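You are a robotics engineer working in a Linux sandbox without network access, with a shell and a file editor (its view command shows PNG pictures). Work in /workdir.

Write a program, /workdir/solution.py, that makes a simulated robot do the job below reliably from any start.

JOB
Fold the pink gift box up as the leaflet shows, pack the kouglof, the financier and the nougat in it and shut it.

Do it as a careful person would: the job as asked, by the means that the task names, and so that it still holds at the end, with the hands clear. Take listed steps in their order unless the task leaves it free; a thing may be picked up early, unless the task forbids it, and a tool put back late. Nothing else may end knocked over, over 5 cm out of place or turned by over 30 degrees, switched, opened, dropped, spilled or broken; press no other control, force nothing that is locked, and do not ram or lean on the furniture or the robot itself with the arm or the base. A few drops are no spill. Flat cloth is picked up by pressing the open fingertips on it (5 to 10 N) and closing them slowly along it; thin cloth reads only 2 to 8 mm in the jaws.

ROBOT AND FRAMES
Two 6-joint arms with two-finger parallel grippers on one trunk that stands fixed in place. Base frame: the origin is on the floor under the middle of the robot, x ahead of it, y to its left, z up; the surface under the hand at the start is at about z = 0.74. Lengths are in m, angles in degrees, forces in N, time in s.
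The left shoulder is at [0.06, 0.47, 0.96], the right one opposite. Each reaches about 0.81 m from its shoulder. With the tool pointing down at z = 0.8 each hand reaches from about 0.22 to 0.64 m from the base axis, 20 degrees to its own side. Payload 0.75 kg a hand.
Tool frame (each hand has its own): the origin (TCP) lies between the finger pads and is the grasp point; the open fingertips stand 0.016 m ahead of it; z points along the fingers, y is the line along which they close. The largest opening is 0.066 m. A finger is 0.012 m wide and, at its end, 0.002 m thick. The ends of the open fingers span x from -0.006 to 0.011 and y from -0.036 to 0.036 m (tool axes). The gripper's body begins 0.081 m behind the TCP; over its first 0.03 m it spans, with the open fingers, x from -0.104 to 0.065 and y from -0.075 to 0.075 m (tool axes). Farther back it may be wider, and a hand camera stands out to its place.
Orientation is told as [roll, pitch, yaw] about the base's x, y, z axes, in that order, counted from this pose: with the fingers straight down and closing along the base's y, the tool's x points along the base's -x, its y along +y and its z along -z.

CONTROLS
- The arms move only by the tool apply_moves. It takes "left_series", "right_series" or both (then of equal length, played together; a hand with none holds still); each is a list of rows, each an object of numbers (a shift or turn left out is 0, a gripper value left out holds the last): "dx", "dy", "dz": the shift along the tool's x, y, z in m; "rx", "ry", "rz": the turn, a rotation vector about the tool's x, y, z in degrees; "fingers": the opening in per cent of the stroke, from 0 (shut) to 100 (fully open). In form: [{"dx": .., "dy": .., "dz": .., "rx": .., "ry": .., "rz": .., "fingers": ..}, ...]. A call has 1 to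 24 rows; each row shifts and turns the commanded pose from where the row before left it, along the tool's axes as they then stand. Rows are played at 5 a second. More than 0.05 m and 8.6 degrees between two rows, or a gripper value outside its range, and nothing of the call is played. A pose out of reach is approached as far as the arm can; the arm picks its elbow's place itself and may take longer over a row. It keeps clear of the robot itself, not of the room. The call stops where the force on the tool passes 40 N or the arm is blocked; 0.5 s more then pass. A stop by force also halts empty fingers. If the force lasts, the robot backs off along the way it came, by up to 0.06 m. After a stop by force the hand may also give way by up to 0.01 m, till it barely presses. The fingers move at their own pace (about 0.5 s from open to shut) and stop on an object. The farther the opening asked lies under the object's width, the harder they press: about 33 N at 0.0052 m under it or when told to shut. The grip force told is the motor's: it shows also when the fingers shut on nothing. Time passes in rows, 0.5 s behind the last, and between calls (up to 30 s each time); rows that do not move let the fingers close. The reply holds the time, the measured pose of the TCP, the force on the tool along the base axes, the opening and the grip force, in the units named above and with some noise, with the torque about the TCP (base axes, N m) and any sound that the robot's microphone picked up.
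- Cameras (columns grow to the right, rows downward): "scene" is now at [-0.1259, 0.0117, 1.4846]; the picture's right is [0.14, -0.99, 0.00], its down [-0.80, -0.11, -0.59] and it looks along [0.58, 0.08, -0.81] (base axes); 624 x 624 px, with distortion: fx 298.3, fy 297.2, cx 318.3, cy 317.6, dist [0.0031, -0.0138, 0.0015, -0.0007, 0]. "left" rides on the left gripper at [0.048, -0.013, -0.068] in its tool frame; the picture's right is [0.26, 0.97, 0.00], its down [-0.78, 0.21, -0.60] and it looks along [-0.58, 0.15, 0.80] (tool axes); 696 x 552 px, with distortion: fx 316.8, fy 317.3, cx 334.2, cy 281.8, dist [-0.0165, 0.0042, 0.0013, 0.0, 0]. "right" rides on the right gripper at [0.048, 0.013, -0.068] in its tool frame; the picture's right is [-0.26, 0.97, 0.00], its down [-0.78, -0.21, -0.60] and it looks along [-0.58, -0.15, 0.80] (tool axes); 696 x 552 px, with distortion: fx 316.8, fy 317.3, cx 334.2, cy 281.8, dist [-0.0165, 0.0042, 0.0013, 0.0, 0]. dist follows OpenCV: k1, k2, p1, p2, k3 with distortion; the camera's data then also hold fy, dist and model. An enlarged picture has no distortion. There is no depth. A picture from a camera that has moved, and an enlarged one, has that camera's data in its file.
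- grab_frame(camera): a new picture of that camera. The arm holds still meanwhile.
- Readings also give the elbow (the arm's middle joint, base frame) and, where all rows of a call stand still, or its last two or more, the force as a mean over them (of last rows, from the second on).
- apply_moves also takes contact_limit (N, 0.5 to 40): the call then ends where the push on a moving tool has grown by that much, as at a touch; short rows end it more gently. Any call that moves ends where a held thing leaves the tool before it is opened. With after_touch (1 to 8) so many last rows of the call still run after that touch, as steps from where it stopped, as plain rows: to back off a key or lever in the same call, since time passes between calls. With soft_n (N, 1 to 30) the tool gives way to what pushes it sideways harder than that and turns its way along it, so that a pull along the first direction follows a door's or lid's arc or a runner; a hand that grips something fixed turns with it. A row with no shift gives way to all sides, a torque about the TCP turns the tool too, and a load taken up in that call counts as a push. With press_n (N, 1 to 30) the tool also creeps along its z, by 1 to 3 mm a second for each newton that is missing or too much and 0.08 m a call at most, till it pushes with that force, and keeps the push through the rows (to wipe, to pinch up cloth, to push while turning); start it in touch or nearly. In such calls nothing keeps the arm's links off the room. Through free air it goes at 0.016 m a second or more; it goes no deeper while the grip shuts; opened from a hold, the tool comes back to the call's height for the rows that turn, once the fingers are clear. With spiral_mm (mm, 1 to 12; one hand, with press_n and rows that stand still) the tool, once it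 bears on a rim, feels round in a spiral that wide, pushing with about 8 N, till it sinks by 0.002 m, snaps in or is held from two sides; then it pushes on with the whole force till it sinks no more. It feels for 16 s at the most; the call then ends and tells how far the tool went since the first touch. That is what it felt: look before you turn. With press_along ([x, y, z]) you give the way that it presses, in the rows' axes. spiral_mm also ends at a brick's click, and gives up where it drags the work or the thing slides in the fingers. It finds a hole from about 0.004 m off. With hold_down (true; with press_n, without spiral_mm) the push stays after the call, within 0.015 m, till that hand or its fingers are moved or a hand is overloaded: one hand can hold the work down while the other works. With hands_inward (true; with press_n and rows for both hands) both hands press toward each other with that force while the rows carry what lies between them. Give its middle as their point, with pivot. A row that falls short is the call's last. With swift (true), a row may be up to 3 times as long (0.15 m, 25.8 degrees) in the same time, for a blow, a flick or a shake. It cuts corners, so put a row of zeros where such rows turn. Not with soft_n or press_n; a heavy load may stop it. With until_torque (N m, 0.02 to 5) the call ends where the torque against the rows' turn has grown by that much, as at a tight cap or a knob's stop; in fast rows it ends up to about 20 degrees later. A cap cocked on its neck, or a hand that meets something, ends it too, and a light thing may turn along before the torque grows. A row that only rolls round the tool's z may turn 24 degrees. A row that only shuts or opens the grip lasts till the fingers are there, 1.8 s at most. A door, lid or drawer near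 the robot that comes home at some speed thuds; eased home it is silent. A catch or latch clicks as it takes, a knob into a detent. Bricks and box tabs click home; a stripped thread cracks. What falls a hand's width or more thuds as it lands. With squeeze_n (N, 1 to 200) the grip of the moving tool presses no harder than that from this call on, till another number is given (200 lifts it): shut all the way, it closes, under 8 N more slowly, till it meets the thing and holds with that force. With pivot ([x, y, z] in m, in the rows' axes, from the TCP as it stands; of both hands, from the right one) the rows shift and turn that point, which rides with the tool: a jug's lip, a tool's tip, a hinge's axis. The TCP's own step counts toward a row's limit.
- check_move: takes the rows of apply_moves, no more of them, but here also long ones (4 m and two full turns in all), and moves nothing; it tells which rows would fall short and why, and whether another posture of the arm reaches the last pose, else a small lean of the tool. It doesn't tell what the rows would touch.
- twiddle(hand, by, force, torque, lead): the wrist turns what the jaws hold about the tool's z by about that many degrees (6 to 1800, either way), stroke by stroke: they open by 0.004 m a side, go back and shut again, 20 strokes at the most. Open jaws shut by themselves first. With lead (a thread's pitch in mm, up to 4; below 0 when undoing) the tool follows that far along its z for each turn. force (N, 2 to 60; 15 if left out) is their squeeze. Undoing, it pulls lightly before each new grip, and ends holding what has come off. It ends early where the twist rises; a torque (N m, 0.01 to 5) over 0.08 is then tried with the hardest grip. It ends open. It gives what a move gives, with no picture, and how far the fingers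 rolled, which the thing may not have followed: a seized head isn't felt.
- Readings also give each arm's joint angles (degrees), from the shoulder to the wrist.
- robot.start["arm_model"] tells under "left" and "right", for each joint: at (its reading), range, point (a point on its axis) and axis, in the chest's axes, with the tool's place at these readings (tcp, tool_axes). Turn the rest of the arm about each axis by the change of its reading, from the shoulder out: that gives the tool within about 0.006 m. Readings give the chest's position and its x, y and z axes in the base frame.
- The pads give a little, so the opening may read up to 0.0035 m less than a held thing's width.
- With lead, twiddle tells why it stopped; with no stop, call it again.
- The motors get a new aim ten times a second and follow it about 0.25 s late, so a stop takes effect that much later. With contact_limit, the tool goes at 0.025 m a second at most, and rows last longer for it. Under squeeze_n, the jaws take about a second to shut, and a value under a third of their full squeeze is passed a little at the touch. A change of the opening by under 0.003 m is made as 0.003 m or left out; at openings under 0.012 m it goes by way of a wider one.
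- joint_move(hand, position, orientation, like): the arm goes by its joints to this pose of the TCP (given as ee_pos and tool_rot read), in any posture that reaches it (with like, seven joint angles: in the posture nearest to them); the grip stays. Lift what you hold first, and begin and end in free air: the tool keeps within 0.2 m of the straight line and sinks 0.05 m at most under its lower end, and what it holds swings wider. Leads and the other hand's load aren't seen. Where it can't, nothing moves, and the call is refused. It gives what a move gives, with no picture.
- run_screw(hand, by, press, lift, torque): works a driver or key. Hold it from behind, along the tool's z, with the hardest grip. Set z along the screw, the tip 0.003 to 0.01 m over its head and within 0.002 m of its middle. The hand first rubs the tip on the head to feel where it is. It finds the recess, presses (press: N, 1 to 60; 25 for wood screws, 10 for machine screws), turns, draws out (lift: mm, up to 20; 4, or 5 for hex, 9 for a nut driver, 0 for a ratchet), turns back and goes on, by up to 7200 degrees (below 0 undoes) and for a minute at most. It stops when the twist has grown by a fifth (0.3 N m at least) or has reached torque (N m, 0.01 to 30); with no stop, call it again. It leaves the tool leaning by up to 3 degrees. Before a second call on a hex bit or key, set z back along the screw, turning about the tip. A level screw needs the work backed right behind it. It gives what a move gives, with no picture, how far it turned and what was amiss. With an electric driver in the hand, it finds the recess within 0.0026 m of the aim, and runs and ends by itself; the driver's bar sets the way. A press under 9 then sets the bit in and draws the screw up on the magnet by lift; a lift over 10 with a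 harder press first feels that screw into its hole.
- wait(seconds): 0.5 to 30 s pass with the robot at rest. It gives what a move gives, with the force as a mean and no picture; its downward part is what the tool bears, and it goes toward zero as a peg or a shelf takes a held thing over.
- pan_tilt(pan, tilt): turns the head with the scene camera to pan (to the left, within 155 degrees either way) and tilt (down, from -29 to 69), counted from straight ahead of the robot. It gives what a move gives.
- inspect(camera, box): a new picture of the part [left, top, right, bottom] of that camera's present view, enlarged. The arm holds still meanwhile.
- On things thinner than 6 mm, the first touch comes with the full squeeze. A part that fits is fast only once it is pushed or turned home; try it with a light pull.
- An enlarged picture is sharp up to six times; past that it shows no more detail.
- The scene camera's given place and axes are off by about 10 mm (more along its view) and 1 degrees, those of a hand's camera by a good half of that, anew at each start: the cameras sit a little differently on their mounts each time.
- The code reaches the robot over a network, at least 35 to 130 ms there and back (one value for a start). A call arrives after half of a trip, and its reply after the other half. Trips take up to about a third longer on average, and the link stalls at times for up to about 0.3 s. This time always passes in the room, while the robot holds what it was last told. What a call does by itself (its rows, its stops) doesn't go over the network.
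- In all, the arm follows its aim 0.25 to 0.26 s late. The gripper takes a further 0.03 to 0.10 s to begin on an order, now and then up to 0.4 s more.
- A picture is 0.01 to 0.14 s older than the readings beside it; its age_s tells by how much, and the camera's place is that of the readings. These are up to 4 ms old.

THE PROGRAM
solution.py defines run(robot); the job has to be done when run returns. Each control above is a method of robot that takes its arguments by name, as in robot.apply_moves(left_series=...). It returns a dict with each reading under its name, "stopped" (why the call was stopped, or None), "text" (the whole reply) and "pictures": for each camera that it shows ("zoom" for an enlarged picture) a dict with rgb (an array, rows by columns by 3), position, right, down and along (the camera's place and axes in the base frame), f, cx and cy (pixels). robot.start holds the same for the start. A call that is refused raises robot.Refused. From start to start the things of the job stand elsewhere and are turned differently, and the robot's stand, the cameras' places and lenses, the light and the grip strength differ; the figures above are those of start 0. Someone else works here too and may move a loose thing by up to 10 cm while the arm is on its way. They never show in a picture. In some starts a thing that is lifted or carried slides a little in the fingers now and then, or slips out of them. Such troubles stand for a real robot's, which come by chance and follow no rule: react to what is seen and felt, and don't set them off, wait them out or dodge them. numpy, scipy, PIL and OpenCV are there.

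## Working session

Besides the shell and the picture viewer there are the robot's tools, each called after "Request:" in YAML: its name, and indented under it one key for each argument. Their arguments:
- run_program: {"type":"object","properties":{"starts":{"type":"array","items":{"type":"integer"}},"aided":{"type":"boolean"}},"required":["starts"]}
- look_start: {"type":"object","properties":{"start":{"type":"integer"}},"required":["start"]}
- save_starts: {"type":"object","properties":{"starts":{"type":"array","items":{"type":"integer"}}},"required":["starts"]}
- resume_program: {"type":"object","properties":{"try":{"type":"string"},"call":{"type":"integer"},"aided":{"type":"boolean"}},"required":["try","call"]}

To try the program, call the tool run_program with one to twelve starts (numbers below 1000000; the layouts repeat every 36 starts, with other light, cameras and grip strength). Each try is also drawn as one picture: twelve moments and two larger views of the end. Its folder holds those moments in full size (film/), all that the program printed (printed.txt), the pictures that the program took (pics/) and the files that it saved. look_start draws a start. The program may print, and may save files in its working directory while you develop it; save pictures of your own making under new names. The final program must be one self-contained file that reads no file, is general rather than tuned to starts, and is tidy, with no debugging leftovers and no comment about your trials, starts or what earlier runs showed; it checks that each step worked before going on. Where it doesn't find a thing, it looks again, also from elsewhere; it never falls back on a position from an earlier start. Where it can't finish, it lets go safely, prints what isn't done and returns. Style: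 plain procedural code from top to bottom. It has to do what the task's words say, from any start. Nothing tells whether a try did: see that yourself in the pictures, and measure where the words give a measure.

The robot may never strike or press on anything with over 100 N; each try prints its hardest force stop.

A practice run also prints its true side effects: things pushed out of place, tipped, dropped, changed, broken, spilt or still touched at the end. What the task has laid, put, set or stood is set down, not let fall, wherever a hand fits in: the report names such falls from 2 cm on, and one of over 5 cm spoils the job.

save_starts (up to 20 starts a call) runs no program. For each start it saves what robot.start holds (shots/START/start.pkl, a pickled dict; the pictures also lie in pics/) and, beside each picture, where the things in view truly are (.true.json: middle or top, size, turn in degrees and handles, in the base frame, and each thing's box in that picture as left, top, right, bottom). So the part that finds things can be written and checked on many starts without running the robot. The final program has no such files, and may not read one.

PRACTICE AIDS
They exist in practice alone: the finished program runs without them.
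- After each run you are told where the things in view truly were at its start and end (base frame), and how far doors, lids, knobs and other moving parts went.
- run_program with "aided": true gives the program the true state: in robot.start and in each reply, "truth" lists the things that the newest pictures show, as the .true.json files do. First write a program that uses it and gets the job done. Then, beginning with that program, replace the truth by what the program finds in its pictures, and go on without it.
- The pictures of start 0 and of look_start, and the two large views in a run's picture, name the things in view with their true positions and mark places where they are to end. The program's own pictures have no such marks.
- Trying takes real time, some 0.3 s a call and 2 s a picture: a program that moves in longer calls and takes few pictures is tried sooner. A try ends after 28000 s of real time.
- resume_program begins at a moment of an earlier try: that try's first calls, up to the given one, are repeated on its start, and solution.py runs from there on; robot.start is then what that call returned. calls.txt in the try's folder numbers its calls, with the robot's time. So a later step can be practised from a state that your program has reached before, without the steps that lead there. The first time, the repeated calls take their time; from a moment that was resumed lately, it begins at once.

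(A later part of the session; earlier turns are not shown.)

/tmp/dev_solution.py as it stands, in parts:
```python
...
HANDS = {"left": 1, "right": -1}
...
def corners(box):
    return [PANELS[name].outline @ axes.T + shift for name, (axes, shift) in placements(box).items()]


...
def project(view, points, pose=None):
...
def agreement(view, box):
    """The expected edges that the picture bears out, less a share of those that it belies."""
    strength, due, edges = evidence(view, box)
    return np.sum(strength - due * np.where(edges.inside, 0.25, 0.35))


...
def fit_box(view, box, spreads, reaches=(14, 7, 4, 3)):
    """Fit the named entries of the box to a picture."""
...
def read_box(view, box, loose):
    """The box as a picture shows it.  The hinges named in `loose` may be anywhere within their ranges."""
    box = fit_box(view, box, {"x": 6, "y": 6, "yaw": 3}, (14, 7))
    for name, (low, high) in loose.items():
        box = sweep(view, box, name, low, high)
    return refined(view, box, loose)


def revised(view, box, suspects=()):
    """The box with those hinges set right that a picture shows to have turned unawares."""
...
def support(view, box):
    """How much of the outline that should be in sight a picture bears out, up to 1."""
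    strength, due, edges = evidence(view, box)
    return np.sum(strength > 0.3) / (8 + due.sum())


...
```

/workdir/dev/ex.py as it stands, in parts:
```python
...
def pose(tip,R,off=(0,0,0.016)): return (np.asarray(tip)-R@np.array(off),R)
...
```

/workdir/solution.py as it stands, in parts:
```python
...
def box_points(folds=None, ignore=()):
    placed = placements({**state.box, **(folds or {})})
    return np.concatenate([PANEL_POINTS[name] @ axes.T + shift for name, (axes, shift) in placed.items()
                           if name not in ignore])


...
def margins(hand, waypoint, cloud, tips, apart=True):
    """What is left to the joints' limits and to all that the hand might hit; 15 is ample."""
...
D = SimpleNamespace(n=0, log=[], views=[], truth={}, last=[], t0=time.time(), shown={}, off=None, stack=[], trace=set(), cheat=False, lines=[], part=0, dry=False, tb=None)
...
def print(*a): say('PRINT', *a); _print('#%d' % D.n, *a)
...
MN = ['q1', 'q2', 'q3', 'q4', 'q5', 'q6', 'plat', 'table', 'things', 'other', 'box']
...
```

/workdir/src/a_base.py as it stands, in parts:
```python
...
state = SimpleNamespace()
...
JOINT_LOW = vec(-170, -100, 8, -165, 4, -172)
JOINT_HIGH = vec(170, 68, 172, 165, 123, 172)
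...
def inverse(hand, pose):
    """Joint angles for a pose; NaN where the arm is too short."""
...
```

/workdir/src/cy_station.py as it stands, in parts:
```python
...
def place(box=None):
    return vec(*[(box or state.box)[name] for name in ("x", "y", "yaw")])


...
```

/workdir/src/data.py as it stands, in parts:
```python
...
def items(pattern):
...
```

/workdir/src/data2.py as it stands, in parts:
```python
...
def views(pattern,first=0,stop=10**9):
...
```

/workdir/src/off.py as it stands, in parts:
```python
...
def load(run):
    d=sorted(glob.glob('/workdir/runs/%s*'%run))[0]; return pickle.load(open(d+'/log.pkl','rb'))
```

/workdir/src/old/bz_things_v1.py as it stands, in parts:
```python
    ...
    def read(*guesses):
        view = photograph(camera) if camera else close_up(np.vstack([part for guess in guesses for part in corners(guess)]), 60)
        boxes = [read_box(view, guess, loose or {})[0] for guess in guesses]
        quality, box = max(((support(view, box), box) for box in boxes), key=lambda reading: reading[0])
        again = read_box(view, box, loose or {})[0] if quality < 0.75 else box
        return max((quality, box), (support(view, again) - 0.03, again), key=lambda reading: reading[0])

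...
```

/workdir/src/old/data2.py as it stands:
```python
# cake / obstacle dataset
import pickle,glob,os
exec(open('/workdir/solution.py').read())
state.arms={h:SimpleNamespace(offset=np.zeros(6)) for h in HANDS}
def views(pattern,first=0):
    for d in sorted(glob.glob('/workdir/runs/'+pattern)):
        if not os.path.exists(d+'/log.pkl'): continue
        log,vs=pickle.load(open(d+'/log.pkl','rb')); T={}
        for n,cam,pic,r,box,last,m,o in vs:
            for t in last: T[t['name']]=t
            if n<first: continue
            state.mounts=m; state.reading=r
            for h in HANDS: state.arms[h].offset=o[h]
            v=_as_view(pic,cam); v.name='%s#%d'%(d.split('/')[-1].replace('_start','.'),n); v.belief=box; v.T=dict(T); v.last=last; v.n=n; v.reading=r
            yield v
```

View /tmp/o.png

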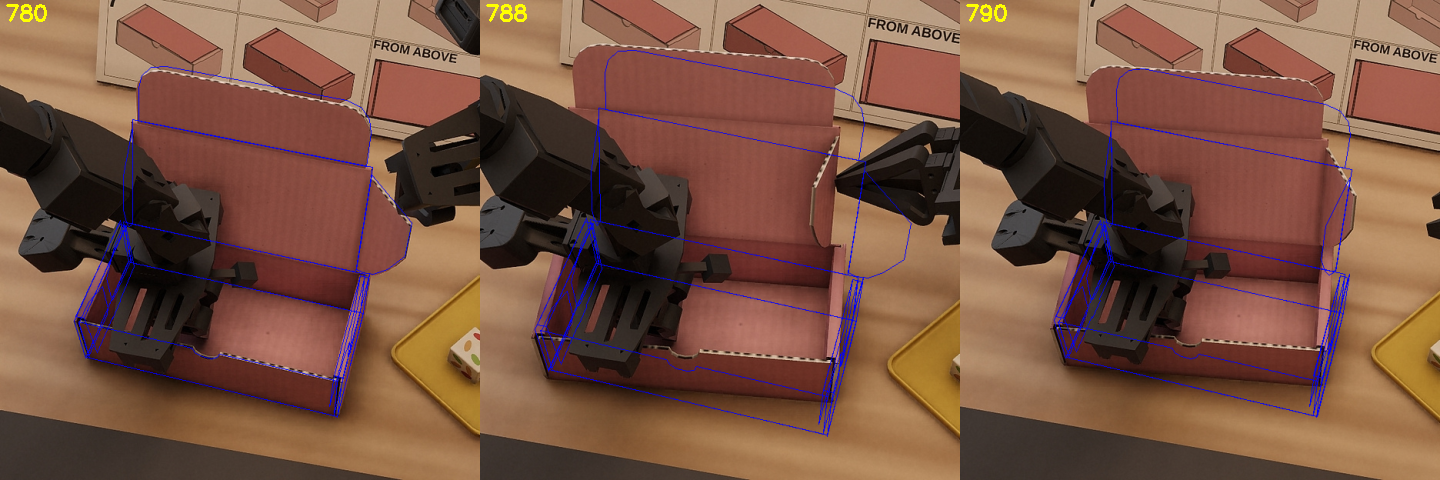

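```bash
cd /workdir/src; sed -n '/^def border/,$p' b_see.py; cat off.py; cat data2.py
```

```text
def border_samples(spacing=5.0):
    """Points on the panels' borders: their panel's number, place and outward direction on the flat blank."""
    samples = []
    for number, panel in enumerate(PANELS.values()):
        for a, b in zip(panel.outline, np.roll(panel.outline, -1, axis=0)):
            count, normal = int(np.linalg.norm(b - a) / spacing), unit(np.cross(b - a, Z))
            normal *= -1 if on_panel(number, (a + b) / 2 + normal) else 1
            samples += [(number, *(a + (b - a) * (i + 0.5) / count), *normal) for i in range(count)]
    samples = np.array(samples)
    return samples[:, 0].astype(int), samples[:, 1:4], samples[:, 4:]


BORDER_PANEL, BORDER_POINT, BORDER_NORMAL = border_samples()
BORDER_CUT = ~np.any([on_panel(number, BORDER_POINT + BORDER_NORMAL) for number in range(len(PANELS))], axis=0)
BORDER_HINGE = ~BORDER_CUT & (np.sum(BORDER_NORMAL * [list(PANELS.values())[n].outward for n in BORDER_PANEL], axis=1) < -0.99)


def stacked(box):
    return [np.array(part) for part in zip(*placements(box).values())]


def border(box, eye, chosen=slice(None)):
    """Border points on the faces that look toward `eye`, with the outward direction and the face's normal at each."""
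    axes, shifts = (part[BORDER_PANEL[chosen]] for part in stacked(box))
    points = np.einsum("nij,nj->ni", axes, BORDER_POINT[chosen]) + shifts
    faces = axes[:, :, 2] * np.sign(np.sum((eye - points) * axes[:, :, 2], axis=1, keepdims=True))
    return points + faces * CARD / 2, np.einsum("nij,nj->ni", axes, BORDER_NORMAL[chosen]), faces


def first_hit(box, eye, points):
    """The share of the way from the eye to each point at which the line of sight meets the card."""
    axes, shifts = stacked(box)
    origins, rays = np.einsum("pi,pij->pj", eye - shifts, axes)[:, None], (points - eye) @ axes
    shares = (CARD / 2 - origins[..., 2]) / (rays[..., 2] + 1e-9)
    hits = on_panel(np.arange(len(axes))[:, None], origins + rays * shares[..., None])
    return np.where(hits, shares, np.inf).min(0)


# ---------------------------------------------------------------- pictures

def colour_maps(rgb):
    """For each pixel: how surely it is the card's pink, whether it is the robot's grey, its brightness, and whether the robot is near."""
    red, green, blue = np.moveaxis(np.log(rgb + 8), -1, 0)
    tint = blue - green + 0.75 * (red - green)
    wood = tint[(rgb[..., 0] > 0.6 * np.percentile(rgb[..., 0], 90)) & (tint > -0.28)]
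    contrast = np.clip((262 - rgb[..., 1]) / 45, 0.3, 1)
    level = (np.percentile(wood, 12) + 0.02) * contrast if wood.size else 0
    grey = (red - blue < np.interp(rgb[..., 0], (70, 130), (0.36, 0.05))) & (rgb[..., 1] < 215)
    pink = np.clip((tint - level - 0.05 * contrast) / (0.13 * contrast), 0, 1) * ~grey
    robot = cv2.dilate(cv2.erode(np.uint8(grey), np.ones((5, 5))), np.ones((17, 17)))
    return np.dstack([pink, grey, green, robot]).astype(np.float32)


def as_view(picture, camera):
    """A picture with its lens and told place; for a hand's camera also its place in the tool."""
    left, _, right = np.linalg.svd(np.array([picture["right"], picture["down"], picture["along"]]).T)
    rgb = cv2.GaussianBlur(picture["rgb"].astype(np.float32), (0, 0), 0.7)
    view = SimpleNamespace(camera=camera, rgb=rgb, colours=colour_maps(rgb), told=(1000 * np.array(picture["position"]), left @ right),
                           focal=vec(picture["f"], picture.get("fy", picture["f"])),
                           centre=vec(picture["cx"], picture["cy"]), dist=picture.get("dist", [0] * 5))
    if camera in HANDS:
        point, axes = read_pose(camera)
        view.joints = read_joints(camera)
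        view.told = axes.T @ (view.told[0] - point), axes.T @ view.told[1]
    view.pose = camera_pose(view)
    return view


def camera_pose(view, mount=None, offset=None):
    mount = state.mounts[view.camera] if mount is None else mount
    point, axes = view.told[0] + view.told[1] @ mount[3:], view.told[1] @ turn(mount[:3], 1)
    if view.camera not in HANDS:
        return point, axes
    tips, tool = forward(view.camera, view.joints + (state.arms[view.camera].offset if offset is None else offset))
    return tips + tool @ point, tool @ axes


def project(view, points, pose=None):
    origin, axes = pose or view.pose
    local = (points - origin) @ axes
    x, y = np.moveaxis(np.clip(local[..., :2] / np.maximum(local[..., 2:], 1), -1.8, 1.8), -1, 0)
    k1, k2, p1, p2, k3 = view.dist
    r2 = np.minimum(x * x + y * y, 2.4)
    gain = 1 + k1 * r2 + k2 * r2 ** 2 + k3 * r2 ** 3
    return view.centre + view.focal * np.stack([x * gain + 2 * p1 * x * y + p2 * (r2 + 2 * x * x),
                                                y * gain + p1 * (r2 + 2 * y * y) + 2 * p2 * x * y], -1)


def sample(image, pixels):
    pixels = pixels.astype(np.float32)
    return cv2.remap(image, pixels[..., 0], pixels[..., 1], cv2.INTER_LINEAR, borderMode=cv2.BORDER_CONSTANT)


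def photograph(camera):
    return as_view(call("grab_frame", camera=camera)["pictures"][camera], camera)


def overviews():
    """Pictures of the whole table, with the head turned further for each."""
    for pan in (10, -8, 28):
        call("pan_tilt", pan=pan, tilt=53)
        state.overview = photograph("scene")
        yield state.overview


def close_up(points, margin=25):
    """An enlarged picture of the head camera that holds these points."""
    pixels = project(state.overview, np.asarray(points))
    low, high = pixels.min(0), pixels.max(0)
    size = state.overview.rgb.shape[0]
    half = int(min(max(52, (high - low).max() / 2 + margin / 3), size / 2 - 1))
    u, v = np.clip((low + high) / 2, half, size - half).astype(int).tolist()
    reply = call("inspect", camera="scene", box=[u - half, v - half, u + half, v + half])
    return as_view(reply["pictures"]["zoom"], "scene")


def search(view, box, reach, turns, cell=4.0):
    """The shift and turn on the table that lay the box's silhouette best on the pink in a picture."""
    eye, size = view.pose[0], int(310 / cell)
    span = int(reach / cell) + size
    grid = np.arange(-span, span + 1) * cell
    gx, gy = np.meshgrid(box["x"] + grid, box["y"] + grid)
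    pixels = project(view, np.dstack([gx, gy, np.full_like(gx, TABLE + CARD)]))
    score = sample(2 * view.colours[..., 0] + view.colours[..., 1] - 1, pixels)
    found = []
    for yaw in box["yaw"] + np.asarray(turns):
        shadows = [eye[:2] + (c[:, :2] - eye[:2]) * (eye[2] - TABLE - CARD) / (eye[2] - c[:, 2:])
                   for c in corners({**box, "yaw": yaw})]
        inside = silhouette([(s - (box["x"], box["y"])) / cell + size for s in shadows], (2 * size + 1,) * 2)
        around = cv2.dilate(inside, np.ones((13, 13), np.uint8))
        template = 2 * inside.astype(np.float32) - around
        _, best, _, (i, j) = cv2.minMaxLoc(cv2.matchTemplate(score, template, cv2.TM_CCORR))
        found.append((best / around.sum(), grid[i + size], grid[j + size], yaw))
    quality, dx, dy, yaw = max(found)
    return {**box, "x": box["x"] + dx, "y": box["y"] + dy, "yaw": yaw}, quality


def expected_edges(view, box, pose=None):
    """The border samples that a picture should show, with their pixels and normals there.

    Where a sample stands before more card, `inside` is set, and `lag` tells how far off in pixels the change of shade lies.
    """
    pose = pose or view.pose
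    points, outward, faces = border(box, pose[0])
    sight = (pose[0] - points) / np.linalg.norm(pose[0] - points, axis=1, keepdims=True)
    across = np.cross(sight, np.cross(outward, faces))
    across *= np.sign(np.sum(across * outward, axis=1, keepdims=True)) / np.linalg.norm(across, axis=1, keepdims=True)
    own, near, far = first_hit(box, pose[0], np.r_[points - 3 * outward, points + 3 * across, points + 6 * across]).reshape(3, -1)
    folds = np.array([0] + [box[name] for name in HINGES])[BORDER_PANEL] * BORDER_HINGE
    free = np.isinf(near) & np.isinf(far)
    inside = np.isfinite(near) & np.isfinite(far) & ((near > 1.008) | (np.abs(np.abs(folds) - 62) < 42) & (near > 0.99))
    chosen = np.flatnonzero((own > 1) & (np.sum(faces * sight, axis=1) > 0.1) & (free | inside))
    concave = np.sign(np.sum(faces * stacked(box)[0][BORDER_PANEL, :, 2], axis=1))
    lag = -CARD / 2 * (faces * (BORDER_CUT & (np.sum(outward * sight, axis=1) > 0))[:, None]
                       + outward * (concave * np.tan(np.radians(np.clip(folds, -100, 100)) / 2))[:, None])
    pixels, tangents, aside, lag = project(view, (points + [0 * lag, np.cross(outward, faces), across, lag])[:, chosen], pose)
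    normals = (tangents - pixels)[:, ::-1] * (1, -1) / (np.linalg.norm(tangents - pixels, axis=1, keepdims=True) + 1e-9)
    normals *= np.sign(np.sum(normals * (aside - pixels), axis=1, keepdims=True))
    return SimpleNamespace(chosen=chosen, pixels=pixels, normals=normals, inside=inside[chosen],
                           lag=np.sum((lag - pixels) * normals, axis=1) * inside[chosen])


def edge_profiles(view, edges, reach):
    """Offsets along the edges' normals, how clearly an edge shows at each, and whether the robot is in the way there."""
    offsets = np.arange(-reach - 5, reach + 5.1, 0.5)
    if not len(edges.chosen):
        return offsets[10:-10], *np.zeros((2, 0, len(offsets) - 20))
    across = edges.pixels[:, None] + edges.normals[:, None] * (offsets + edges.lag[:, None])[..., None]
    pink, grey, shade, robot = np.moveaxis(sample(view.colours, across), -1, 0)

    def at_offset(profile, pixels):
        return profile[:, 10 + int(2 * pixels):len(offsets) - 10 + int(2 * pixels)]

    ending = (sum(at_offset(pink, d) for d in (-3, -1.5, -0.5)) - at_offset(pink, 0.5) - 2 * at_offset(pink, 1.5)) / 3
    slope = np.abs(np.gradient(shade, axis=1))
    change = sum(at_offset(slope, d) * (3 - abs(d)) for d in np.arange(-2.5, 2.6, 0.5)) / 3
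    change = np.maximum(change - 2 * (at_offset(slope, -5) + at_offset(slope, 5)) - 0.03, 0)
    change *= np.minimum(at_offset(pink, -5), at_offset(pink, 5)) / (change + 0.08)
    hidden = np.where(edges.inside[:, None], np.maximum(at_offset(grey, -5), at_offset(grey, 5)),
                      np.minimum(at_offset(grey, 1.5), at_offset(grey, 3)))
    strength = np.where(edges.inside[:, None], change, np.maximum(ending, 0.6 * change)) * (1 - hidden)
    return offsets[10:-10], strength, np.maximum(hidden, at_offset(robot, 0))


def find_edges(view, box, reach, pose=None):
    """Where edges show near the expected ones: sample numbers, pixels and normals."""
    edges = expected_edges(view, box, pose)
    offsets, strength, _ = edge_profiles(view, edges, reach)
    best = np.argmax(strength - 0.3 * np.abs(offsets) / reach, axis=1)
    weights = np.maximum(strength - 0.3, 0) ** 2 * (np.abs(offsets - offsets[best, None]) < 2.2)
    found = weights.max(1) > 0.02
    shifts = weights[found] @ offsets / weights[found].sum(1)
    return edges.chosen[found], edges.pixels[found] + edges.normals[found] * shifts[:, None], edges.normals[found]


def evidence(view, box):
    """For each expected edge: how clearly it shows and how surely it should; and the edges themselves."""
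    edges = expected_edges(view, box)
    _, strength, hidden = edge_profiles(view, edges, 2)
    strength = strength.max(1, initial=0)
    return strength, np.maximum(1 - hidden.max(1, initial=0), strength > 0.3), edges


def agreement(view, box):
    """The expected edges that the picture bears out, less a share of those that it belies."""
    strength, due, edges = evidence(view, box)
    return np.sum(strength - due * np.where(edges.inside, 0.25, 0.35))


def edge_errors(view, box, edges, pose=None):
    pose = pose or view.pose
    chosen, pixels, normals = edges
    return np.sum((project(view, border(box, pose[0], chosen)[0], pose) - pixels) * normals, axis=1)


def robust_fit(errors, spread, noise, guess=0, rounds=10):
    """Parameters, near zero by `spread`, that make the errors small; outliers count little."""
    def residuals(x):
        e = errors(x * spread) / noise
        return np.r_[np.sign(e) * np.sqrt(np.log1p(e * e)), x]

    return least_squares(residuals, guess / spread, max_nfev=rounds, xtol=1e-3).x * spread


def fit_box(view, box, spreads, reaches=(14, 7, 4, 3)):
    """Fit the named entries of the box to a picture."""
    names, spread, start = list(spreads), vec(*spreads.values()), dict(box)

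    def changed(x):
        return {**start, **{name: start[name] + d for name, d in zip(names, x)}}

    x = np.zeros(len(names))
    for reach in reaches:
        edges = find_edges(view, changed(x), reach)
        if len(edges[0]) < 12:
            return start
        x = robust_fit(lambda x: edge_errors(view, changed(x), edges), spread, max(1.0, reach / 4), x)
    return changed(x)


RANGES = {"front": (0, 150), "back": (0, 150), "lid": (-50, 93), "flap": (-25, 125), "ear": (-45, 160),
          "wing": (-10, 175), "outer": (0, 92), "top": (0, 100), "inner": (0, 125)}
FOLLOWERS = {"back": "lid", "lid": "flap", **{side + part: side + " inner" for side in HANDS for part in (" outer", " top")}}


def doubtful(view, box):
    """The hinges that carry a panel whose edges a picture does not bear out."""
    strength, due, edges = evidence(view, box)
    missed = np.bincount(BORDER_PANEL[edges.chosen], np.maximum(due - 0.5, 0) * np.where(strength > 0.3, -0.6, 2), len(PANELS))
    names = {name for name, count in zip(PANELS, missed) if count > 3}
    for name in reversed(HINGES):
        if name in names:
            names.add(PANELS[name].parent)
    return [name for name in HINGES if name in names]


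def sweep(view, box, name, low, high, toll=0):
    """The box with one hinge at the angle that fits a picture best; a turn has to gain more than `toll`.

    The panel that follows may go along or keep its direction.
    """
    follower = FOLLOWERS.get(name)

    def merit(guess):
        change = abs(guess[name] - box[name])
        return agreement(view, guess) - change / 40 - toll * min(1, change / 12)

    guesses = [{**box, name: angle} for angle in np.arange(low, high + 1, 1.5 if name in ("back", "lid") else 3)]
    if follower:
        low, high = RANGES[follower.split()[-1]]
        guesses += [{**guess, follower: angle} for guess in guesses
                    for angle in [box[follower] + box[name] - guess[name]] if low < angle < high]
    return max([box] + guesses, key=merit)


def refined(view, box, loose):
    spreads = {"x": 6, "y": 6, "yaw": 3, **{name: 1.5 for name in HINGES if abs(box[name]) > 1.5 and name not in state.locked}}
    return fit_box(view, box, {**spreads, **dict.fromkeys(loose, 4)}, (8, 4, 3))


def read_box(view, box, loose):
    """The box as a picture shows it.  The hinges named in `loose` may be anywhere within their ranges."""
    box = fit_box(view, box, {"x": 6, "y": 6, "yaw": 3}, (14, 7))
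    for name, (low, high) in loose.items():
        box = sweep(view, box, name, low, high)
    return refined(view, box, loose)


def revised(view, box, suspects=()):
    """The box with those hinges set right that a picture shows to have turned unawares."""
    names = suspects
    for _ in range(5):
        guesses = [(sweep(view, box, name, *RANGES[name.split()[-1]], 5), name)
                   for name in sorted({*names, *doubtful(view, box)} - state.locked)]
        guesses = [(agreement(view, guess), name, guess) for guess, name in guesses if abs(guess[name] - box[name]) > 3]
        if not guesses:
            break
        _, name, guess = max(guesses)
        box = refined(view, guess, [name, FOLLOWERS.get(name, name)])
        names = [other for _, other, _ in guesses if other != name]
    return box


def fit_camera(view, box, reaches):
    """The camera's pose as the flat blank's outline tells it, and the edges that tell so."""
    pose = view.pose
    for reach in reaches:
        edges = find_edges(view, box, reach, pose)
        if len(edges[0]) < 30:
            return None

        def changed(x, start=pose):
            return start[0] + x[3:], start[1] @ turn(x[:3], 1)

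        pose = changed(robust_fit(lambda x: edge_errors(view, box, edges, changed(x)), vec(3, 3, 3, 15, 15, 15),
                                  max(0.7, reach / 5)))
    good = np.abs(edge_errors(view, box, edges, pose)) < 1.5
    return tuple(part[good] for part in edges) if good.sum() > max(30, 0.6 * len(good)) else None
import sys,glob
src=open('/workdir/solution.py').read(); exec(src)
def load(run):
    d=sorted(glob.glob('/workdir/runs/%s*'%run))[0]; return pickle.load(open(d+'/log.pkl','rb'))
# logged pictures with truth
import pickle,glob,os
exec(open('/workdir/solution.py').read()); print=_print
state.arms={h:SimpleNamespace(offset=np.zeros(6)) for h in HANDS}
def views(pattern,first=0,stop=10**9):
    for d in sorted(glob.glob('/workdir/runs/'+pattern)):
        T={}; tb=None
        for f in sorted(glob.glob(d+'/log*.pkl')):
            for n,cam,pic,r,box,last,m,o in pickle.load(open(f,'rb'))[1]:
                for t in last: T[t['name']]=t
                if box: tb=truth_box(last,tb or box); tb.pop('tilt',0)
                if not first<=n<=stop: continue
                if pic['rgb'].ndim<3: pic={**pic,'rgb':cv2.imdecode(pic['rgb'],1)[...,::-1]}
                state.mounts=m; state.reading=r
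                for h in HANDS: state.arms[h].offset=o[h]
                v=_as_view(pic,cam); v.name='%s#%d'%(d.split('/')[-1].replace('_start','.'),n); v.belief=box; v.T=dict(T); v.last=last; v.n=n; v.reading=r; v.truth=tb; v.raw=pic['rgb']
                yield v
```

```bash
cd /workdir/src; sed -n '/^def survey_table/,$p' bz_things.py; cat f_pack.py
```

```text
def survey_table():
    """Find the dish, the slate and the leaflet, which the box and the hands have to keep clear of."""
    for view in overviews():
        layers, points = top_view(view, np.dstack([view.rgb, view.colours[..., 0]]), vec(450, 100, TABLE), 560, 3)
        red, green, blue = np.moveaxis(np.log(layers[..., :3] + 8), -1, 0)
        x, y = points[..., 0], points[..., 1]
        table = (x > 215) & (x < 740)
        tint = blue - green + 0.5 * (red - green)
        dish = largest_patch(table & (y < 150) & (tint < np.median(tint[table]) - 0.22) & (red > np.median(red[table]) - 0.3), points)
        if len(dish) * 9 > 12000:
            break
    else:
        raise Trouble("the cake dish is not in sight")
    centre, length, width, yaw = bounding_rectangle(dish, 5)
    state.dish = np.r_[filled(centre, length + 4, width + 4, yaw), filled(centre + 20 * Z, length - 50, width - 50, yaw)]
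    state.fixtures = np.zeros((0, 3))
    slate = largest_patch((x > 290) & (x < 660) & (y > 300) & (red < np.median(red[table]) - 0.3), points)
    if len(slate):
        slate = slate[slate[:, 1] < slate[:, 1].min() + 50]
        state.fixtures = filled(vec(slate[:, 0].mean() - 10, slate[:, 1].min() + 40, TABLE + 5), 310, 84, 0)
    blank = silhouette([(c[:, :2] - points[0, 0, :2]) / 3 for c in corners(state.box)], x.shape)
    drawings = (layers[..., 3] > 0.9) & (x > 500) & (y > -200) & (y < slate[:, 1].min(initial=600) - 30)
    drawings &= ~cv2.dilate(blank, np.ones((7, 7))).astype(bool)
    drawings = points[cv2.erode(np.uint8(drawings), np.ones((9, 9))) > 0]
    state.leaflet = drawings[:, 0].min() - 28 if len(drawings) else 700
    across = drawings[drawings[:, 0] < state.leaflet + 140, 1] if len(drawings) else vec(0, 300)
    sheet = [(state.leaflet + 0.2 * z, y, TABLE + z) for y in np.arange(across.min() - 40, across.max() + 50, 15)
             for z in range(0, 281, 20)]
    state.fixtures = np.r_[state.fixtures, sheet]
    state.obstacles = np.r_[state.fixtures, state.dish]


def support(view, box):
    """How much of the outline that should be in sight a picture bears out, up to 1."""
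    strength, due, edges = evidence(view, box)
    return np.sum(strength > 0.3) / (8 + due.sum())


def look(loose=None, *alternatives, camera=None, suspects=()):
    """Bring the box's model up to date.

    `loose` gives the range of each hinge that may have turned far, each alternative other angles that hinges may have taken;
    the hinges in `suspects` are checked even if the picture casts no doubt on them.
    """
    def picture(guesses):
        return photograph(camera) if camera else close_up(np.vstack([part for guess in guesses for part in corners(guess)]), 60)

    def best(boxes):
        return max(boxes, key=lambda box: agreement(view, box))

    guesses = [state.box, *[{**state.box, **angles} for angles in alternatives]]
    view = picture(guesses)
    box = best([read_box(view, guess, loose or {}) for guess in guesses])
    if support(view, box) > 0.7:
        box = revised(view, box, suspects)
    if support(view, box) < 0.78:
        overview = photograph("scene")
        guesses = [state.box, *[search(overview, guess, 130, range(-40, 41, 4))[0] for guess in (state.box, box)]]
        view = picture(guesses)
        box = best([box] + [read_box(view, guess, loose or {}) for guess in guesses])
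        box = best([revised(view, refined(view, guess, ()), suspects) for guess in (box, state.box)[:1 + (support(view, box) < 0.7)]])
    if support(view, box) < 0.45:
        raise Trouble("the box is not in sight")
    state.box, state.support = box, support(view, box)


# ---------------------------------------------------------------- carrying, packing and shutting

PLACES = {"financier": (-53, 11), "kouglof": (-2, 13), "nougat": (51, 15)}
LIKENESS = {"financier": 0.8, "kouglof": 0.6, "nougat": 0.84}


def grip(hand, newtons):
    """Shut the fingers gently until they hold what is between them."""
    state.arms[hand].opening = 0
    move(hand, *[here(hand)] * 4, squeeze_n=newtons)


def carry(goal):
    """Pinch the front wall and slide the box to a new place."""
    clear_hands()
    look({"front": (65, 98)})
    way = route(goal)

    def plan(u, tilt, camera):
        pinch = key(at(u, -51.5 - 32 * cos(state.box["front"]), 32), stance(180, tilt, camera), 0)
        return [backed(pinch, 0, 55)] + carried(pinch, way[::2])

    keys = plan(*easiest("left", plan, (-40, 40), (0, 15), (180, 0), ignore=["front"], way=way[::2]))[1:]
    arrive("left", key(*keys[0].pose, 34), 0, 55)
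    grip("left", 12)
    if gap("left") < 0.8:
        raise Trouble("the front wall is not between the fingers")
    move("left", *keys[1:], keys[-1], step=12, angle=4)
    state.box.update(zip(("x", "y", "yaw"), goal))
    move("left", *[key(*keys[-1].pose, 24)] * 2, key(keys[-1].pose[0] + Z * 70, keys[-1].pose[1], 24), squeeze_n=200)
    clear_hands()
    look()


def inside_box(foot):
    """Whether a cake's foot is on the box's floor."""
    u, v, _ = (foot - at(0, 0, 0)) @ turn(Z, state.box["yaw"])
    return abs(u) < 95 and abs(v) < 48


def sighted(view, name, near, reach):
    """Whether a picture shows a cake within `reach` of a place or where it last was; if so, its place is noted."""
    cakes = [match_cake(view, name, match_cake(view, name, vec(*near[:2], DISH_TOP), reach).foot, 8)]
    if name in state.cakes:
        cakes.append(match_cake(view, name, state.cakes[name].foot, 14))
        cakes[-1].quality += 0.11
    cake = max(cakes, key=lambda cake: cake.quality)
    if cake.quality > LIKENESS[name]:
        state.cakes[name] = cake
    return cake.quality > LIKENESS[name]


def overlook(point):
    """A picture by the right hand's camera of a place on the table."""
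    def plan(azimuth, tilt, spin):
        axes = tool_axes(direction(azimuth, tilt), direction(spin, 90))
        return [key(point - 120 * axes @ unit((-0.3, 0, 0.95)), axes, OPEN)]

    travel("right", plan(*easiest("right", plan, range(0, 360, 45), (15, 30), range(0, 360, 90)))[0])
    view = photograph("right")
    clear_hands()
    return view


def find_cake(name):
    """Look for a cake where it last was, on the dish and in the box, by the head and then by the hand, and at last all around."""
    def from_head(near):
        return close_up(rectangle(vec(*near[:2], DISH_TOP), 250, 250, 0), 40)

    likely = [state.dish.mean(0), at(0, 0, 0)]
    last = [state.cakes[name].foot] if name in state.cakes else []
    around = [vec(x, y, TABLE) for x in (340, 540) for y in (-300, -100, 100, 300)]
    for picture, places in ((from_head, last + likely), (overlook, likely), (from_head, around)):
        if any(sighted(picture(near), name, near, 125) for near in places):
            return state.cakes[name]
    raise Trouble("the %s is not in sight" % name)


def cake_points(name):
    cake, (length, width, height) = state.cakes[name], CAKES[name]
    points = np.concatenate([filled(cake.foot + Z * z, length, width, cake.yaw, 6) for z in (height / 2, height)])
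    return points[np.hypot(*(points - cake.foot).T[:2]) < (24 if name == "kouglof" else 40)]


def cake_key(foot, azimuth, tilt, flip, opening):
    """The waypoint at which the fingers are around a cake that stands on `foot`."""
    shaft = direction(azimuth, tilt)
    return key(foot + Z * (4 + TIP_HALF_WIDTH * sin(tilt)) - 7 * shaft * (1, 1, 0),
               tool_axes(shaft, flip * direction(azimuth + 90, 90)), opening)


def plan_cake(name):
    """The waypoints at the cake and at its place in the box that leave the hand most room."""
    cake, width, cloud = state.cakes[name], CAKES[name][1], box_points()
    others = np.concatenate([cake_points(other) for other in state.cakes if other != name] + [np.zeros((0, 3))])

    def best(point, azimuths, tilt, flip, openings):
        keys = [cake_key(point, azimuth, tilt, flip, min(OPEN, width + more)) for azimuth in azimuths for more in openings]
        costs = [strain("right", [k, backed(k, 0, 35), backed(k, 0, 70)], cloud, 12)
                 + 8 * max(0, 5 - distance_to_hand(k, others)) ** 2 - k.opening for k in keys]
        return min(costs), keys[int(np.argmin(costs))]

    grips = cake.yaw + np.arange(0, 360, {"financier": 180, "kouglof": 30, "nougat": 90}[name])
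    options = [(a + b + tilt / 2, taken, given) for tilt in range(6, 39, 4) for flip in (1, -1)
               for a, taken in [best(cake.foot, grips, tilt, flip, (20, 14, 9))]
               for b, given in [best(at(*PLACES[name], CARD + 1), state.box["yaw"] + vec(-90, -80, -100, -70), tilt, flip, (7,))]]
    return min(options, key=lambda option: option[0])[1:]


def hover_over(name):
    """Bring the right hand over a cake, going by its own camera; return the waypoints for taking and for giving."""
    for _ in range(3):
        taken, given = plan_cake(name)
        travel("right", backed(key(*taken.pose, OPEN), 0, 50))
        settle("right")
        view, planned = photograph("right"), state.cakes[name]
        for other, known in state.cakes.items():
            sighted(view, other, known.foot, 110)
        if state.cakes[name] is planned:
            raise Trouble("the %s is not under the hand" % name)
        if np.linalg.norm(state.cakes[name].foot - planned.foot) < 15:
            return plan_cake(name)
    raise Trouble("the %s does not keep its place" % name)


def set_down(goal):
    """Lower the cake in the right hand to a waypoint and let go of it."""
    shut = key(*goal.pose, 0)
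    travel("right", backed(shut, 0, 76))
    settle("right")
    move("right", backed(shut, 0, 8), step=12)
    settle("right")
    move("right", shut, step=4)
    state.carrying, state.arms["right"].opening = None, goal.opening
    move("right", goal, goal, goal)
    move("right", backed(goal, 0, 76), step=15, squeeze_n=200)


def pack(name):
    """Take a cake and set it down in the box."""
    hand, width = "right", CAKES[name][1]
    taken, given = hover_over(name)
    travel(hand, backed(taken, 0, 35))
    settle(hand)
    move(hand, taken, step=12)
    settle(hand)
    move(hand, *[key(*taken.pose, width + 8)] * 2)
    grip(hand, 2.5)
    rest(0.5)
    if gap(hand) < 14:
        raise Trouble("the %s is not between the fingers" % name)
    state.carrying = SimpleNamespace(width=gap(hand), origin=taken)
    given.opening = min(OPEN, max(given.opening, gap(hand) + 7))
    move(hand, backed(here(hand), 0, 45), step=12)
    set_down(given)
    state.cakes[name].foot = at(*PLACES[name], CARD + 1)


def hold_wall():
    """Press the box on the table at the top of its right wall, clear of the lid's way."""
    if holding("right", "wall"):
        return
    clear_hands()
    look()
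    point = at(100, -15, 61)
    how = easiest("right", lambda *how: [key(point + Z * 5, stance(*how), 0)], (0, -15), (50, 56, 44), (0, 180),
                  folds={"lid": 20}, ignore=["right top", "right outer", "right inner", "right wing"])
    press("right", touching(point, stance(*how)), 20)
    state.holds["right"] = "wall"
    look()


def look_at_lid():
    """See from the side how the lid stands; from above, a lid that is ajar looks like a shut one."""
    def plan(azimuth, tilt):
        axes = stance(azimuth, tilt, azimuth)
        return [key(at(-70, 0, 75) - axes @ vec(-50, 0, 140), axes, OPEN)]

    clear_hands()
    travel("left", plan(*easiest("left", plan, (185, 200, 170), (45, 38, 30)))[0])
    look({"lid": (-50, 93), "flap": (0, 110)}, {"lid": 50, "flap": 42}, {"lid": 88, "flap": 92}, camera="left")


def shut_lid():
    """Bring the lid down by its flap, which the front fingertip steers in behind the front wall."""
    lid, flap = state.box["back"] + state.box["lid"] - 90, state.box["flap"]

    def plan(offset, side, camera):
        w = crease_frame("back", offset, 180, side, camera)

        def on_flap(lid, flap, elevation, newtons=0, clear=0):
            point = vec(0, 57.8) + chain_point((99.7, 90 + lid), (36, flap)) + polar(1.5 + clear, lid + flap)
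            return w(point, elevation, 60, -1, polar(newtons, 265 + lid))

        def on_lid(lid, reach, newtons):
            return w(vec(0, 57.8) + polar(reach, 90 + lid) + polar(1.5, lid), 92, OPEN, 1, (0, -newtons))

        way = ((0, flap + 12, 80, 2), (15, 88, 82, 5), (30, 106, 85, 6), (45, 117, 88, 7))
        return [on_flap(lid, flap, 80, 0, 6), *[on_flap(max(how[0], min(lid, 50) - 5), *how[1:]) for how in way],
                on_flap(55, 122, 92, 8), on_flap(60, 121, 95, 8), on_flap(65, 117, 97, 8),
                on_lid(74, 46, 9), on_lid(82, 50, 10), on_lid(89, 52, 10)]

    keys = plan(*easiest("left", plan, (50, 40, 30), (8, 0, 16), (180, 0), ignore=[*LID_PARTS, "front"]))
    arrive("left", keys[0], 50, 0)
    move("left", *keys[1:-5], step=6)
    move("left", *keys[-5:-2], step=4)
    move("right", backed(here("right"), 20, 6), backed(here("right"), 60, 20), step=8)
    state.holds.clear()
    move("left", *keys[-2:], keys[-1], step=4)
    move("left", backed(here("left"), 0, 40), step=10)
    state.box.update(lid=60, flap=60)
    look_at_lid()


def press_lid():
    """Press the lid home at its front edge."""
    def touch(*how):
        return touching(at(0, -38, 60), stance(*how))

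    press("left", touch(*easiest("left", lambda *how: [backed(touch(*how), 0, 3)], (180,), (8, 16), (180, 0, 90))), 10)
    rest(3)
    look_at_lid()
```

```bash
cd /workdir/src; cat > /tmp/rs.py <<'EOF'
# offline: restore a mark and replay planning.  exec this after setting RUN, MARK
import os,sys
os.chdir('/tmp'); exec(open('/workdir/solution.py').read()); print=_print; D.dry=True
def load_mark(run,m):
    D.n, s, D.off, name = pickle.loads(zlib.decompress(base64.b64decode(open('/workdir/runs/%s/mark_%s.txt'%(run,m)).read()))); vars(state).update(s)
class Done(Exception): pass
def show_play(paths,**o):
    for h,rows in paths.items():
        for i,k in enumerate(rows):
            m=margins(h,k,box_points(),0); print(i+1,h[0],np.round(k.pose[0]),'z',np.round(k.pose[1][:,2]*100),'x',np.round(k.pose[1][:,0]*100),'q',np.round(inverse(h,k.pose)),*['%s %.0f'%(n,v) for n,v in zip(MN,m) if v<25])
    raise Done
anchor=lambda h:None
EOF
cp /tmp/rs.py /workdir/dev/; cat > /tmp/x.py <<'EOF'
exec(open('/tmp/rs.py').read())
load_mark('105_start55','c639'); _play=show_play
print(np.round(inverse('left',state.arms['left'].aim)), JOINT_LOW, JOINT_HIGH)
try: _roll_over('left')
except Done: pass
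print(D.lines)
EOF
python3 /tmp/x.py; sed -n '/^def shoulder/,/^def call/p' a_base.py | head -70
```

```text
[ 35.   2. 132.   7.  35. 117.] [-170. -100.    8. -165.    4. -172.] [170.  68. 172. 165. 123. 172.]
1 l [301. 275. 842.] z [  8. -20. -98.] x [-16. -97.  19.] q [ 33.  -1. 136.  12.  36. 106.]
2 l [279. 285. 842.] z [  4. -23. -97.] x [-27. -94.  21.] q [ 32.  -4. 139.  16.  37.  94.]
3 l [256. 292. 842.] z [ -0. -26. -97.] x [-37. -90.  24.] q [ 31.  -7. 143.  21.  38.  83.]
4 l [234. 298. 842.] z [ -4. -29. -96.] x [-47. -84.  28.] q [ 30. -10. 147.  26.  39.  72.]
5 l [213. 303. 842.] z [ -7. -33. -94.] x [-56. -77.  31.] q [ 29. -13. 151.  30.  40.  61.] q3 22
6 l [192. 307. 842.] z [ -9. -38. -92.] x [-64. -68.  34.] q [ 27. -16. 155.  35.  41.  50.] q3 18 plat 16
7 l [172. 309. 842.] z [-11. -42. -90.] x [-72. -59.  37.] q [ 26. -19. 158.  39.  42.  38.] q3 14 plat 15
8 l [183. 306. 843.] z [-12. -46. -88.] x [-77. -52.  38.] q [ 23. -16. 157.  43.  44.  27.] q3 16 plat 15
9 l [196. 304. 843.] z [-13. -50. -86.] x [-82. -44.  37.] q [ 19. -12. 155.  46.  45.  16.] q3 17 plat 17
10 l [211. 303. 842.] z [-12. -54. -84.] x [-86. -36.  35.] q [ 16.  -9. 154.  50.  46.   4.] q3 19
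11 l [226. 303. 842.] z [-10. -58. -81.] x [-90. -29.  32.] q [ 12.  -6. 152.  54.  47.  -7.] q3 21
12 l [243. 305. 840.] z [ -8. -62. -78.] x [-94. -22.  27.] q [  9.  -3. 150.  57.  48. -19.] q3 22
13 l [261. 308. 839.] z [ -5. -66. -75.] x [-97. -16.  20.] q [  5.   1. 149.  61.  49. -30.] q3 24
14 l [280. 314. 836.] z [ -0. -69. -72.] x [-99. -12.  12.] q [  2.   4. 147.  64.  50. -41.]
15 l [300. 322. 833.] z [  5. -72. -69.] x [-100.   -8.    2.] q [ -2.   7. 146.  68.  51. -53.]
16 l [320. 332. 830.] z [ 10. -74. -66.] x [-99.  -5.  -9.] q [ -5.  10. 144.  71.  52. -64.]
[]
def shoulder(hand):
    return vec(60, 470 * HANDS[hand], 960)


def chain(hand, q):
    """Pose of the tool, and a point on and the direction of each joint's axis."""
    side, base = HANDS[hand], shoulder(hand)
    waist = turn(Z, -side * q[0])
    elbow = base + waist @ turn(Y, q[1] + ELBOW_SET) @ Z * UPPER_ARM
    forearm = waist @ turn(Y, q[1] + q[2] - 90)
    wrist = elbow + forearm[:, 0] * FOREARM
    rolled = forearm @ turn(X, -side * q[3])
    bent = rolled @ turn(Y, q[4])
    axes = bent @ turn(X, -side * q[5]) @ FLANGE
    pivots = np.array([base, base, elbow, wrist, wrist, wrist])
    lines = np.array([-side * Z, waist[:, 1], waist[:, 1], -side * forearm[:, 0], rolled[:, 1], -side * bent[:, 0]])
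    return (wrist + axes @ WRIST_TO_TIPS, axes), pivots, lines


def forward(hand, q):
    return chain(hand, q)[0]


def inverse(hand, pose):
    """Joint angles for a pose; NaN where the arm is too short."""
    side = HANDS[hand]
    wrist = pose[0] - pose[1] @ WRIST_TO_TIPS - shoulder(hand)
    cosine = (wrist @ wrist - UPPER_ARM ** 2 - FOREARM ** 2) / (2 * UPPER_ARM * FOREARM)
    if cosine > 1:
        return np.full(6, np.nan)
    azimuth, bend = math.degrees(math.atan2(wrist[1], wrist[0])), math.degrees(math.acos(cosine))
    lean = math.degrees(math.atan2(math.hypot(*wrist[:2]), wrist[2])
                        - math.atan2(FOREARM * sin(bend), UPPER_ARM + FOREARM * cosine))
    m = (turn(Z, azimuth) @ turn(Y, lean + bend - 90)).T @ pose[1] @ FLANGE.T
    roll, pitch, spin = np.degrees([math.atan2(m[1, 0], -m[2, 0]), math.acos(np.clip(m[0, 0], -1, 1)),
                                    math.atan2(m[0, 1], m[0, 2])])
    return vec(-side * azimuth, lean - ELBOW_SET, bend + ELBOW_SET, -side * roll, pitch, -side * spin)


def deflection(hand, q, push):
    """By how much each joint's command has to lead for the hand to bear its own weight and to exert a force."""
    (point, axes), pivots, lines = chain(hand, q)
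    return (DROOP * np.cross(lines, point - 140 * axes[:, 2] - pivots)[:, 2]
            + np.cross(lines, point - pivots) @ push / STIFFNESS)


def reachable(hand, pose, margin=0.0):
    q = inverse(hand, pose) - state.arms[hand].offset
    return bool(np.all((q > JOINT_LOW + margin) & (q < JOINT_HIGH - margin)))


# ---------------------------------------------------------------- motion

def call(name, **arguments):
```

```bash
cd /workdir/src; python3 - <<'EOF'
import pickle,glob
for f in sorted(glob.glob('/workdir/runs/105_start55/log*.pkl')):
    for n,stack,hands,arms,r in pickle.load(open(f,'rb'))[0]:
        if n in (638,641): print(n,r['left_ee_pos'],r['left_tool_rot'],r['left_joint angles'],r['left_ft_force'],r['stopped'])
EOF
sed -n 638,643p /workdir/runs/105_start55/calls.txt | cut -c1-250
```

```text
638 [0.3216, 0.2671, 0.8573] [-7.4, 9.8, 87.3] [35.2, 2.3, 0.0, 130.8, 7.3, 35.5, 117.6] [2.9, -2.4, -1.1] None
641 [0.1829, 0.3119, 0.8589] [-19.6, 26.0, 28.6] [20.1, -13.0, 0.0, 155.4, 45.0, 48.8, 19.5] [0.6, 6.5, 11.6] stopped in row 11 (left hand): the force on the tool passed its limit at 52 N (the readings are from after the stop) (hand on the robot's body); the commanded pose is now the measured one
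638 1195.9 s apply_moves
639 1196.0 s inspect
640 1197.4 s joint_move
641 1200.2 s apply_moves
642 1201.2 s apply_moves
643 1203.7 s apply_moves
```

```bash
cd /workdir/src; cat > /tmp/x.py <<'EOF'
exec(open('/workdir/src/data2.py').read())
state.locked={'front','back'}|{s+p for s in HANDS for p in(' outer',' top',' inner',' front ear',' back ear')}
V=list(views('105_start55',789,800))
for v in V: print(v.n,v.camera,v.raw.shape,np.round(place(v.belief)),round(v.belief['right wing']),round(v.belief['lid']),np.round(place(v.truth)),v.truth['right wing'],v.truth['lid'])
v=V[0]; b=v.belief
def prof(b): print(np.round(place(b),1),'lid %.1f wing %.0f sup %.2f'%(b['lid'],b['right wing'],support(v,b)),[int(agreement(v,{**b,'right wing':a})-agreement(v,b)) for a in range(40,125,5)])
b1=fit_box(v,b,{"x": 6, "y": 6, "yaw": 3},(14,7)); prof(b1)
b2=read_box(v,b,{'right wing':(0,125)}); prof(b2)
b3=revised(v,b2); prof(b3)
b4=read_box(v,b3,{'right wing':(0,125)}); prof(b4)
im=np.ascontiguousarray(v.raw)
for c in corners(b3): cv2.polylines(im,[np.round(project(v,c)).astype(np.int32)],True,(0,0,255),1)
cv2.imwrite('/tmp/o.png',np.hstack([im,v.raw])[...,::-1])
EOF
python3 /tmp/x.py
```

```text
790 scene (624, 624, 3) [324. 144. -94.] 100 -17 [334. 153. -85.] 59.9 -19.6
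797 scene (624, 624, 3) [334. 152. -85.] 96 -17 [332. 153. -85.] 59.9 -19.6
798 scene (624, 624, 3) [334. 152. -85.] 96 -17 [332. 153. -85.] 59.9 -19.6
799 scene (624, 624, 3) [334. 152. -85.] 96 -17 [332. 153. -85.] 59.9 -19.6
800 scene (624, 624, 3) [334. 152. -85.] 96 -17 [332. 153. -85.] 59.9 -19.6
[332.  148.4 -91.2] lid -16.5 wing 100 sup 0.36 [-8, -8, -8, -6, -4, -3, -2, -6, 1, -2, 0, 0, 0, 0, -2, -3, -4]
[334.3 152.6 -84.7] lid -17.3 wing 96 sup 0.88 [0, 0, 3, 7, 11, 0, -3, -2, -1, 0, -1, 0, 0, -1, -2, -1, -2]
[334.3 152.6 -84.7] lid -17.3 wing 96 sup 0.88 [0, 0, 3, 7, 11, 0, -3, -2, -1, 0, -1, 0, 0, -1, -2, -1, -2]
[334.4 152.5 -84.7] lid -17.3 wing 59 sup 0.89 [-12, -11, -8, -4, 0, -12, -15, -14, -13, -12, -13, -12, -13, -12, -14, -13, -14]
```

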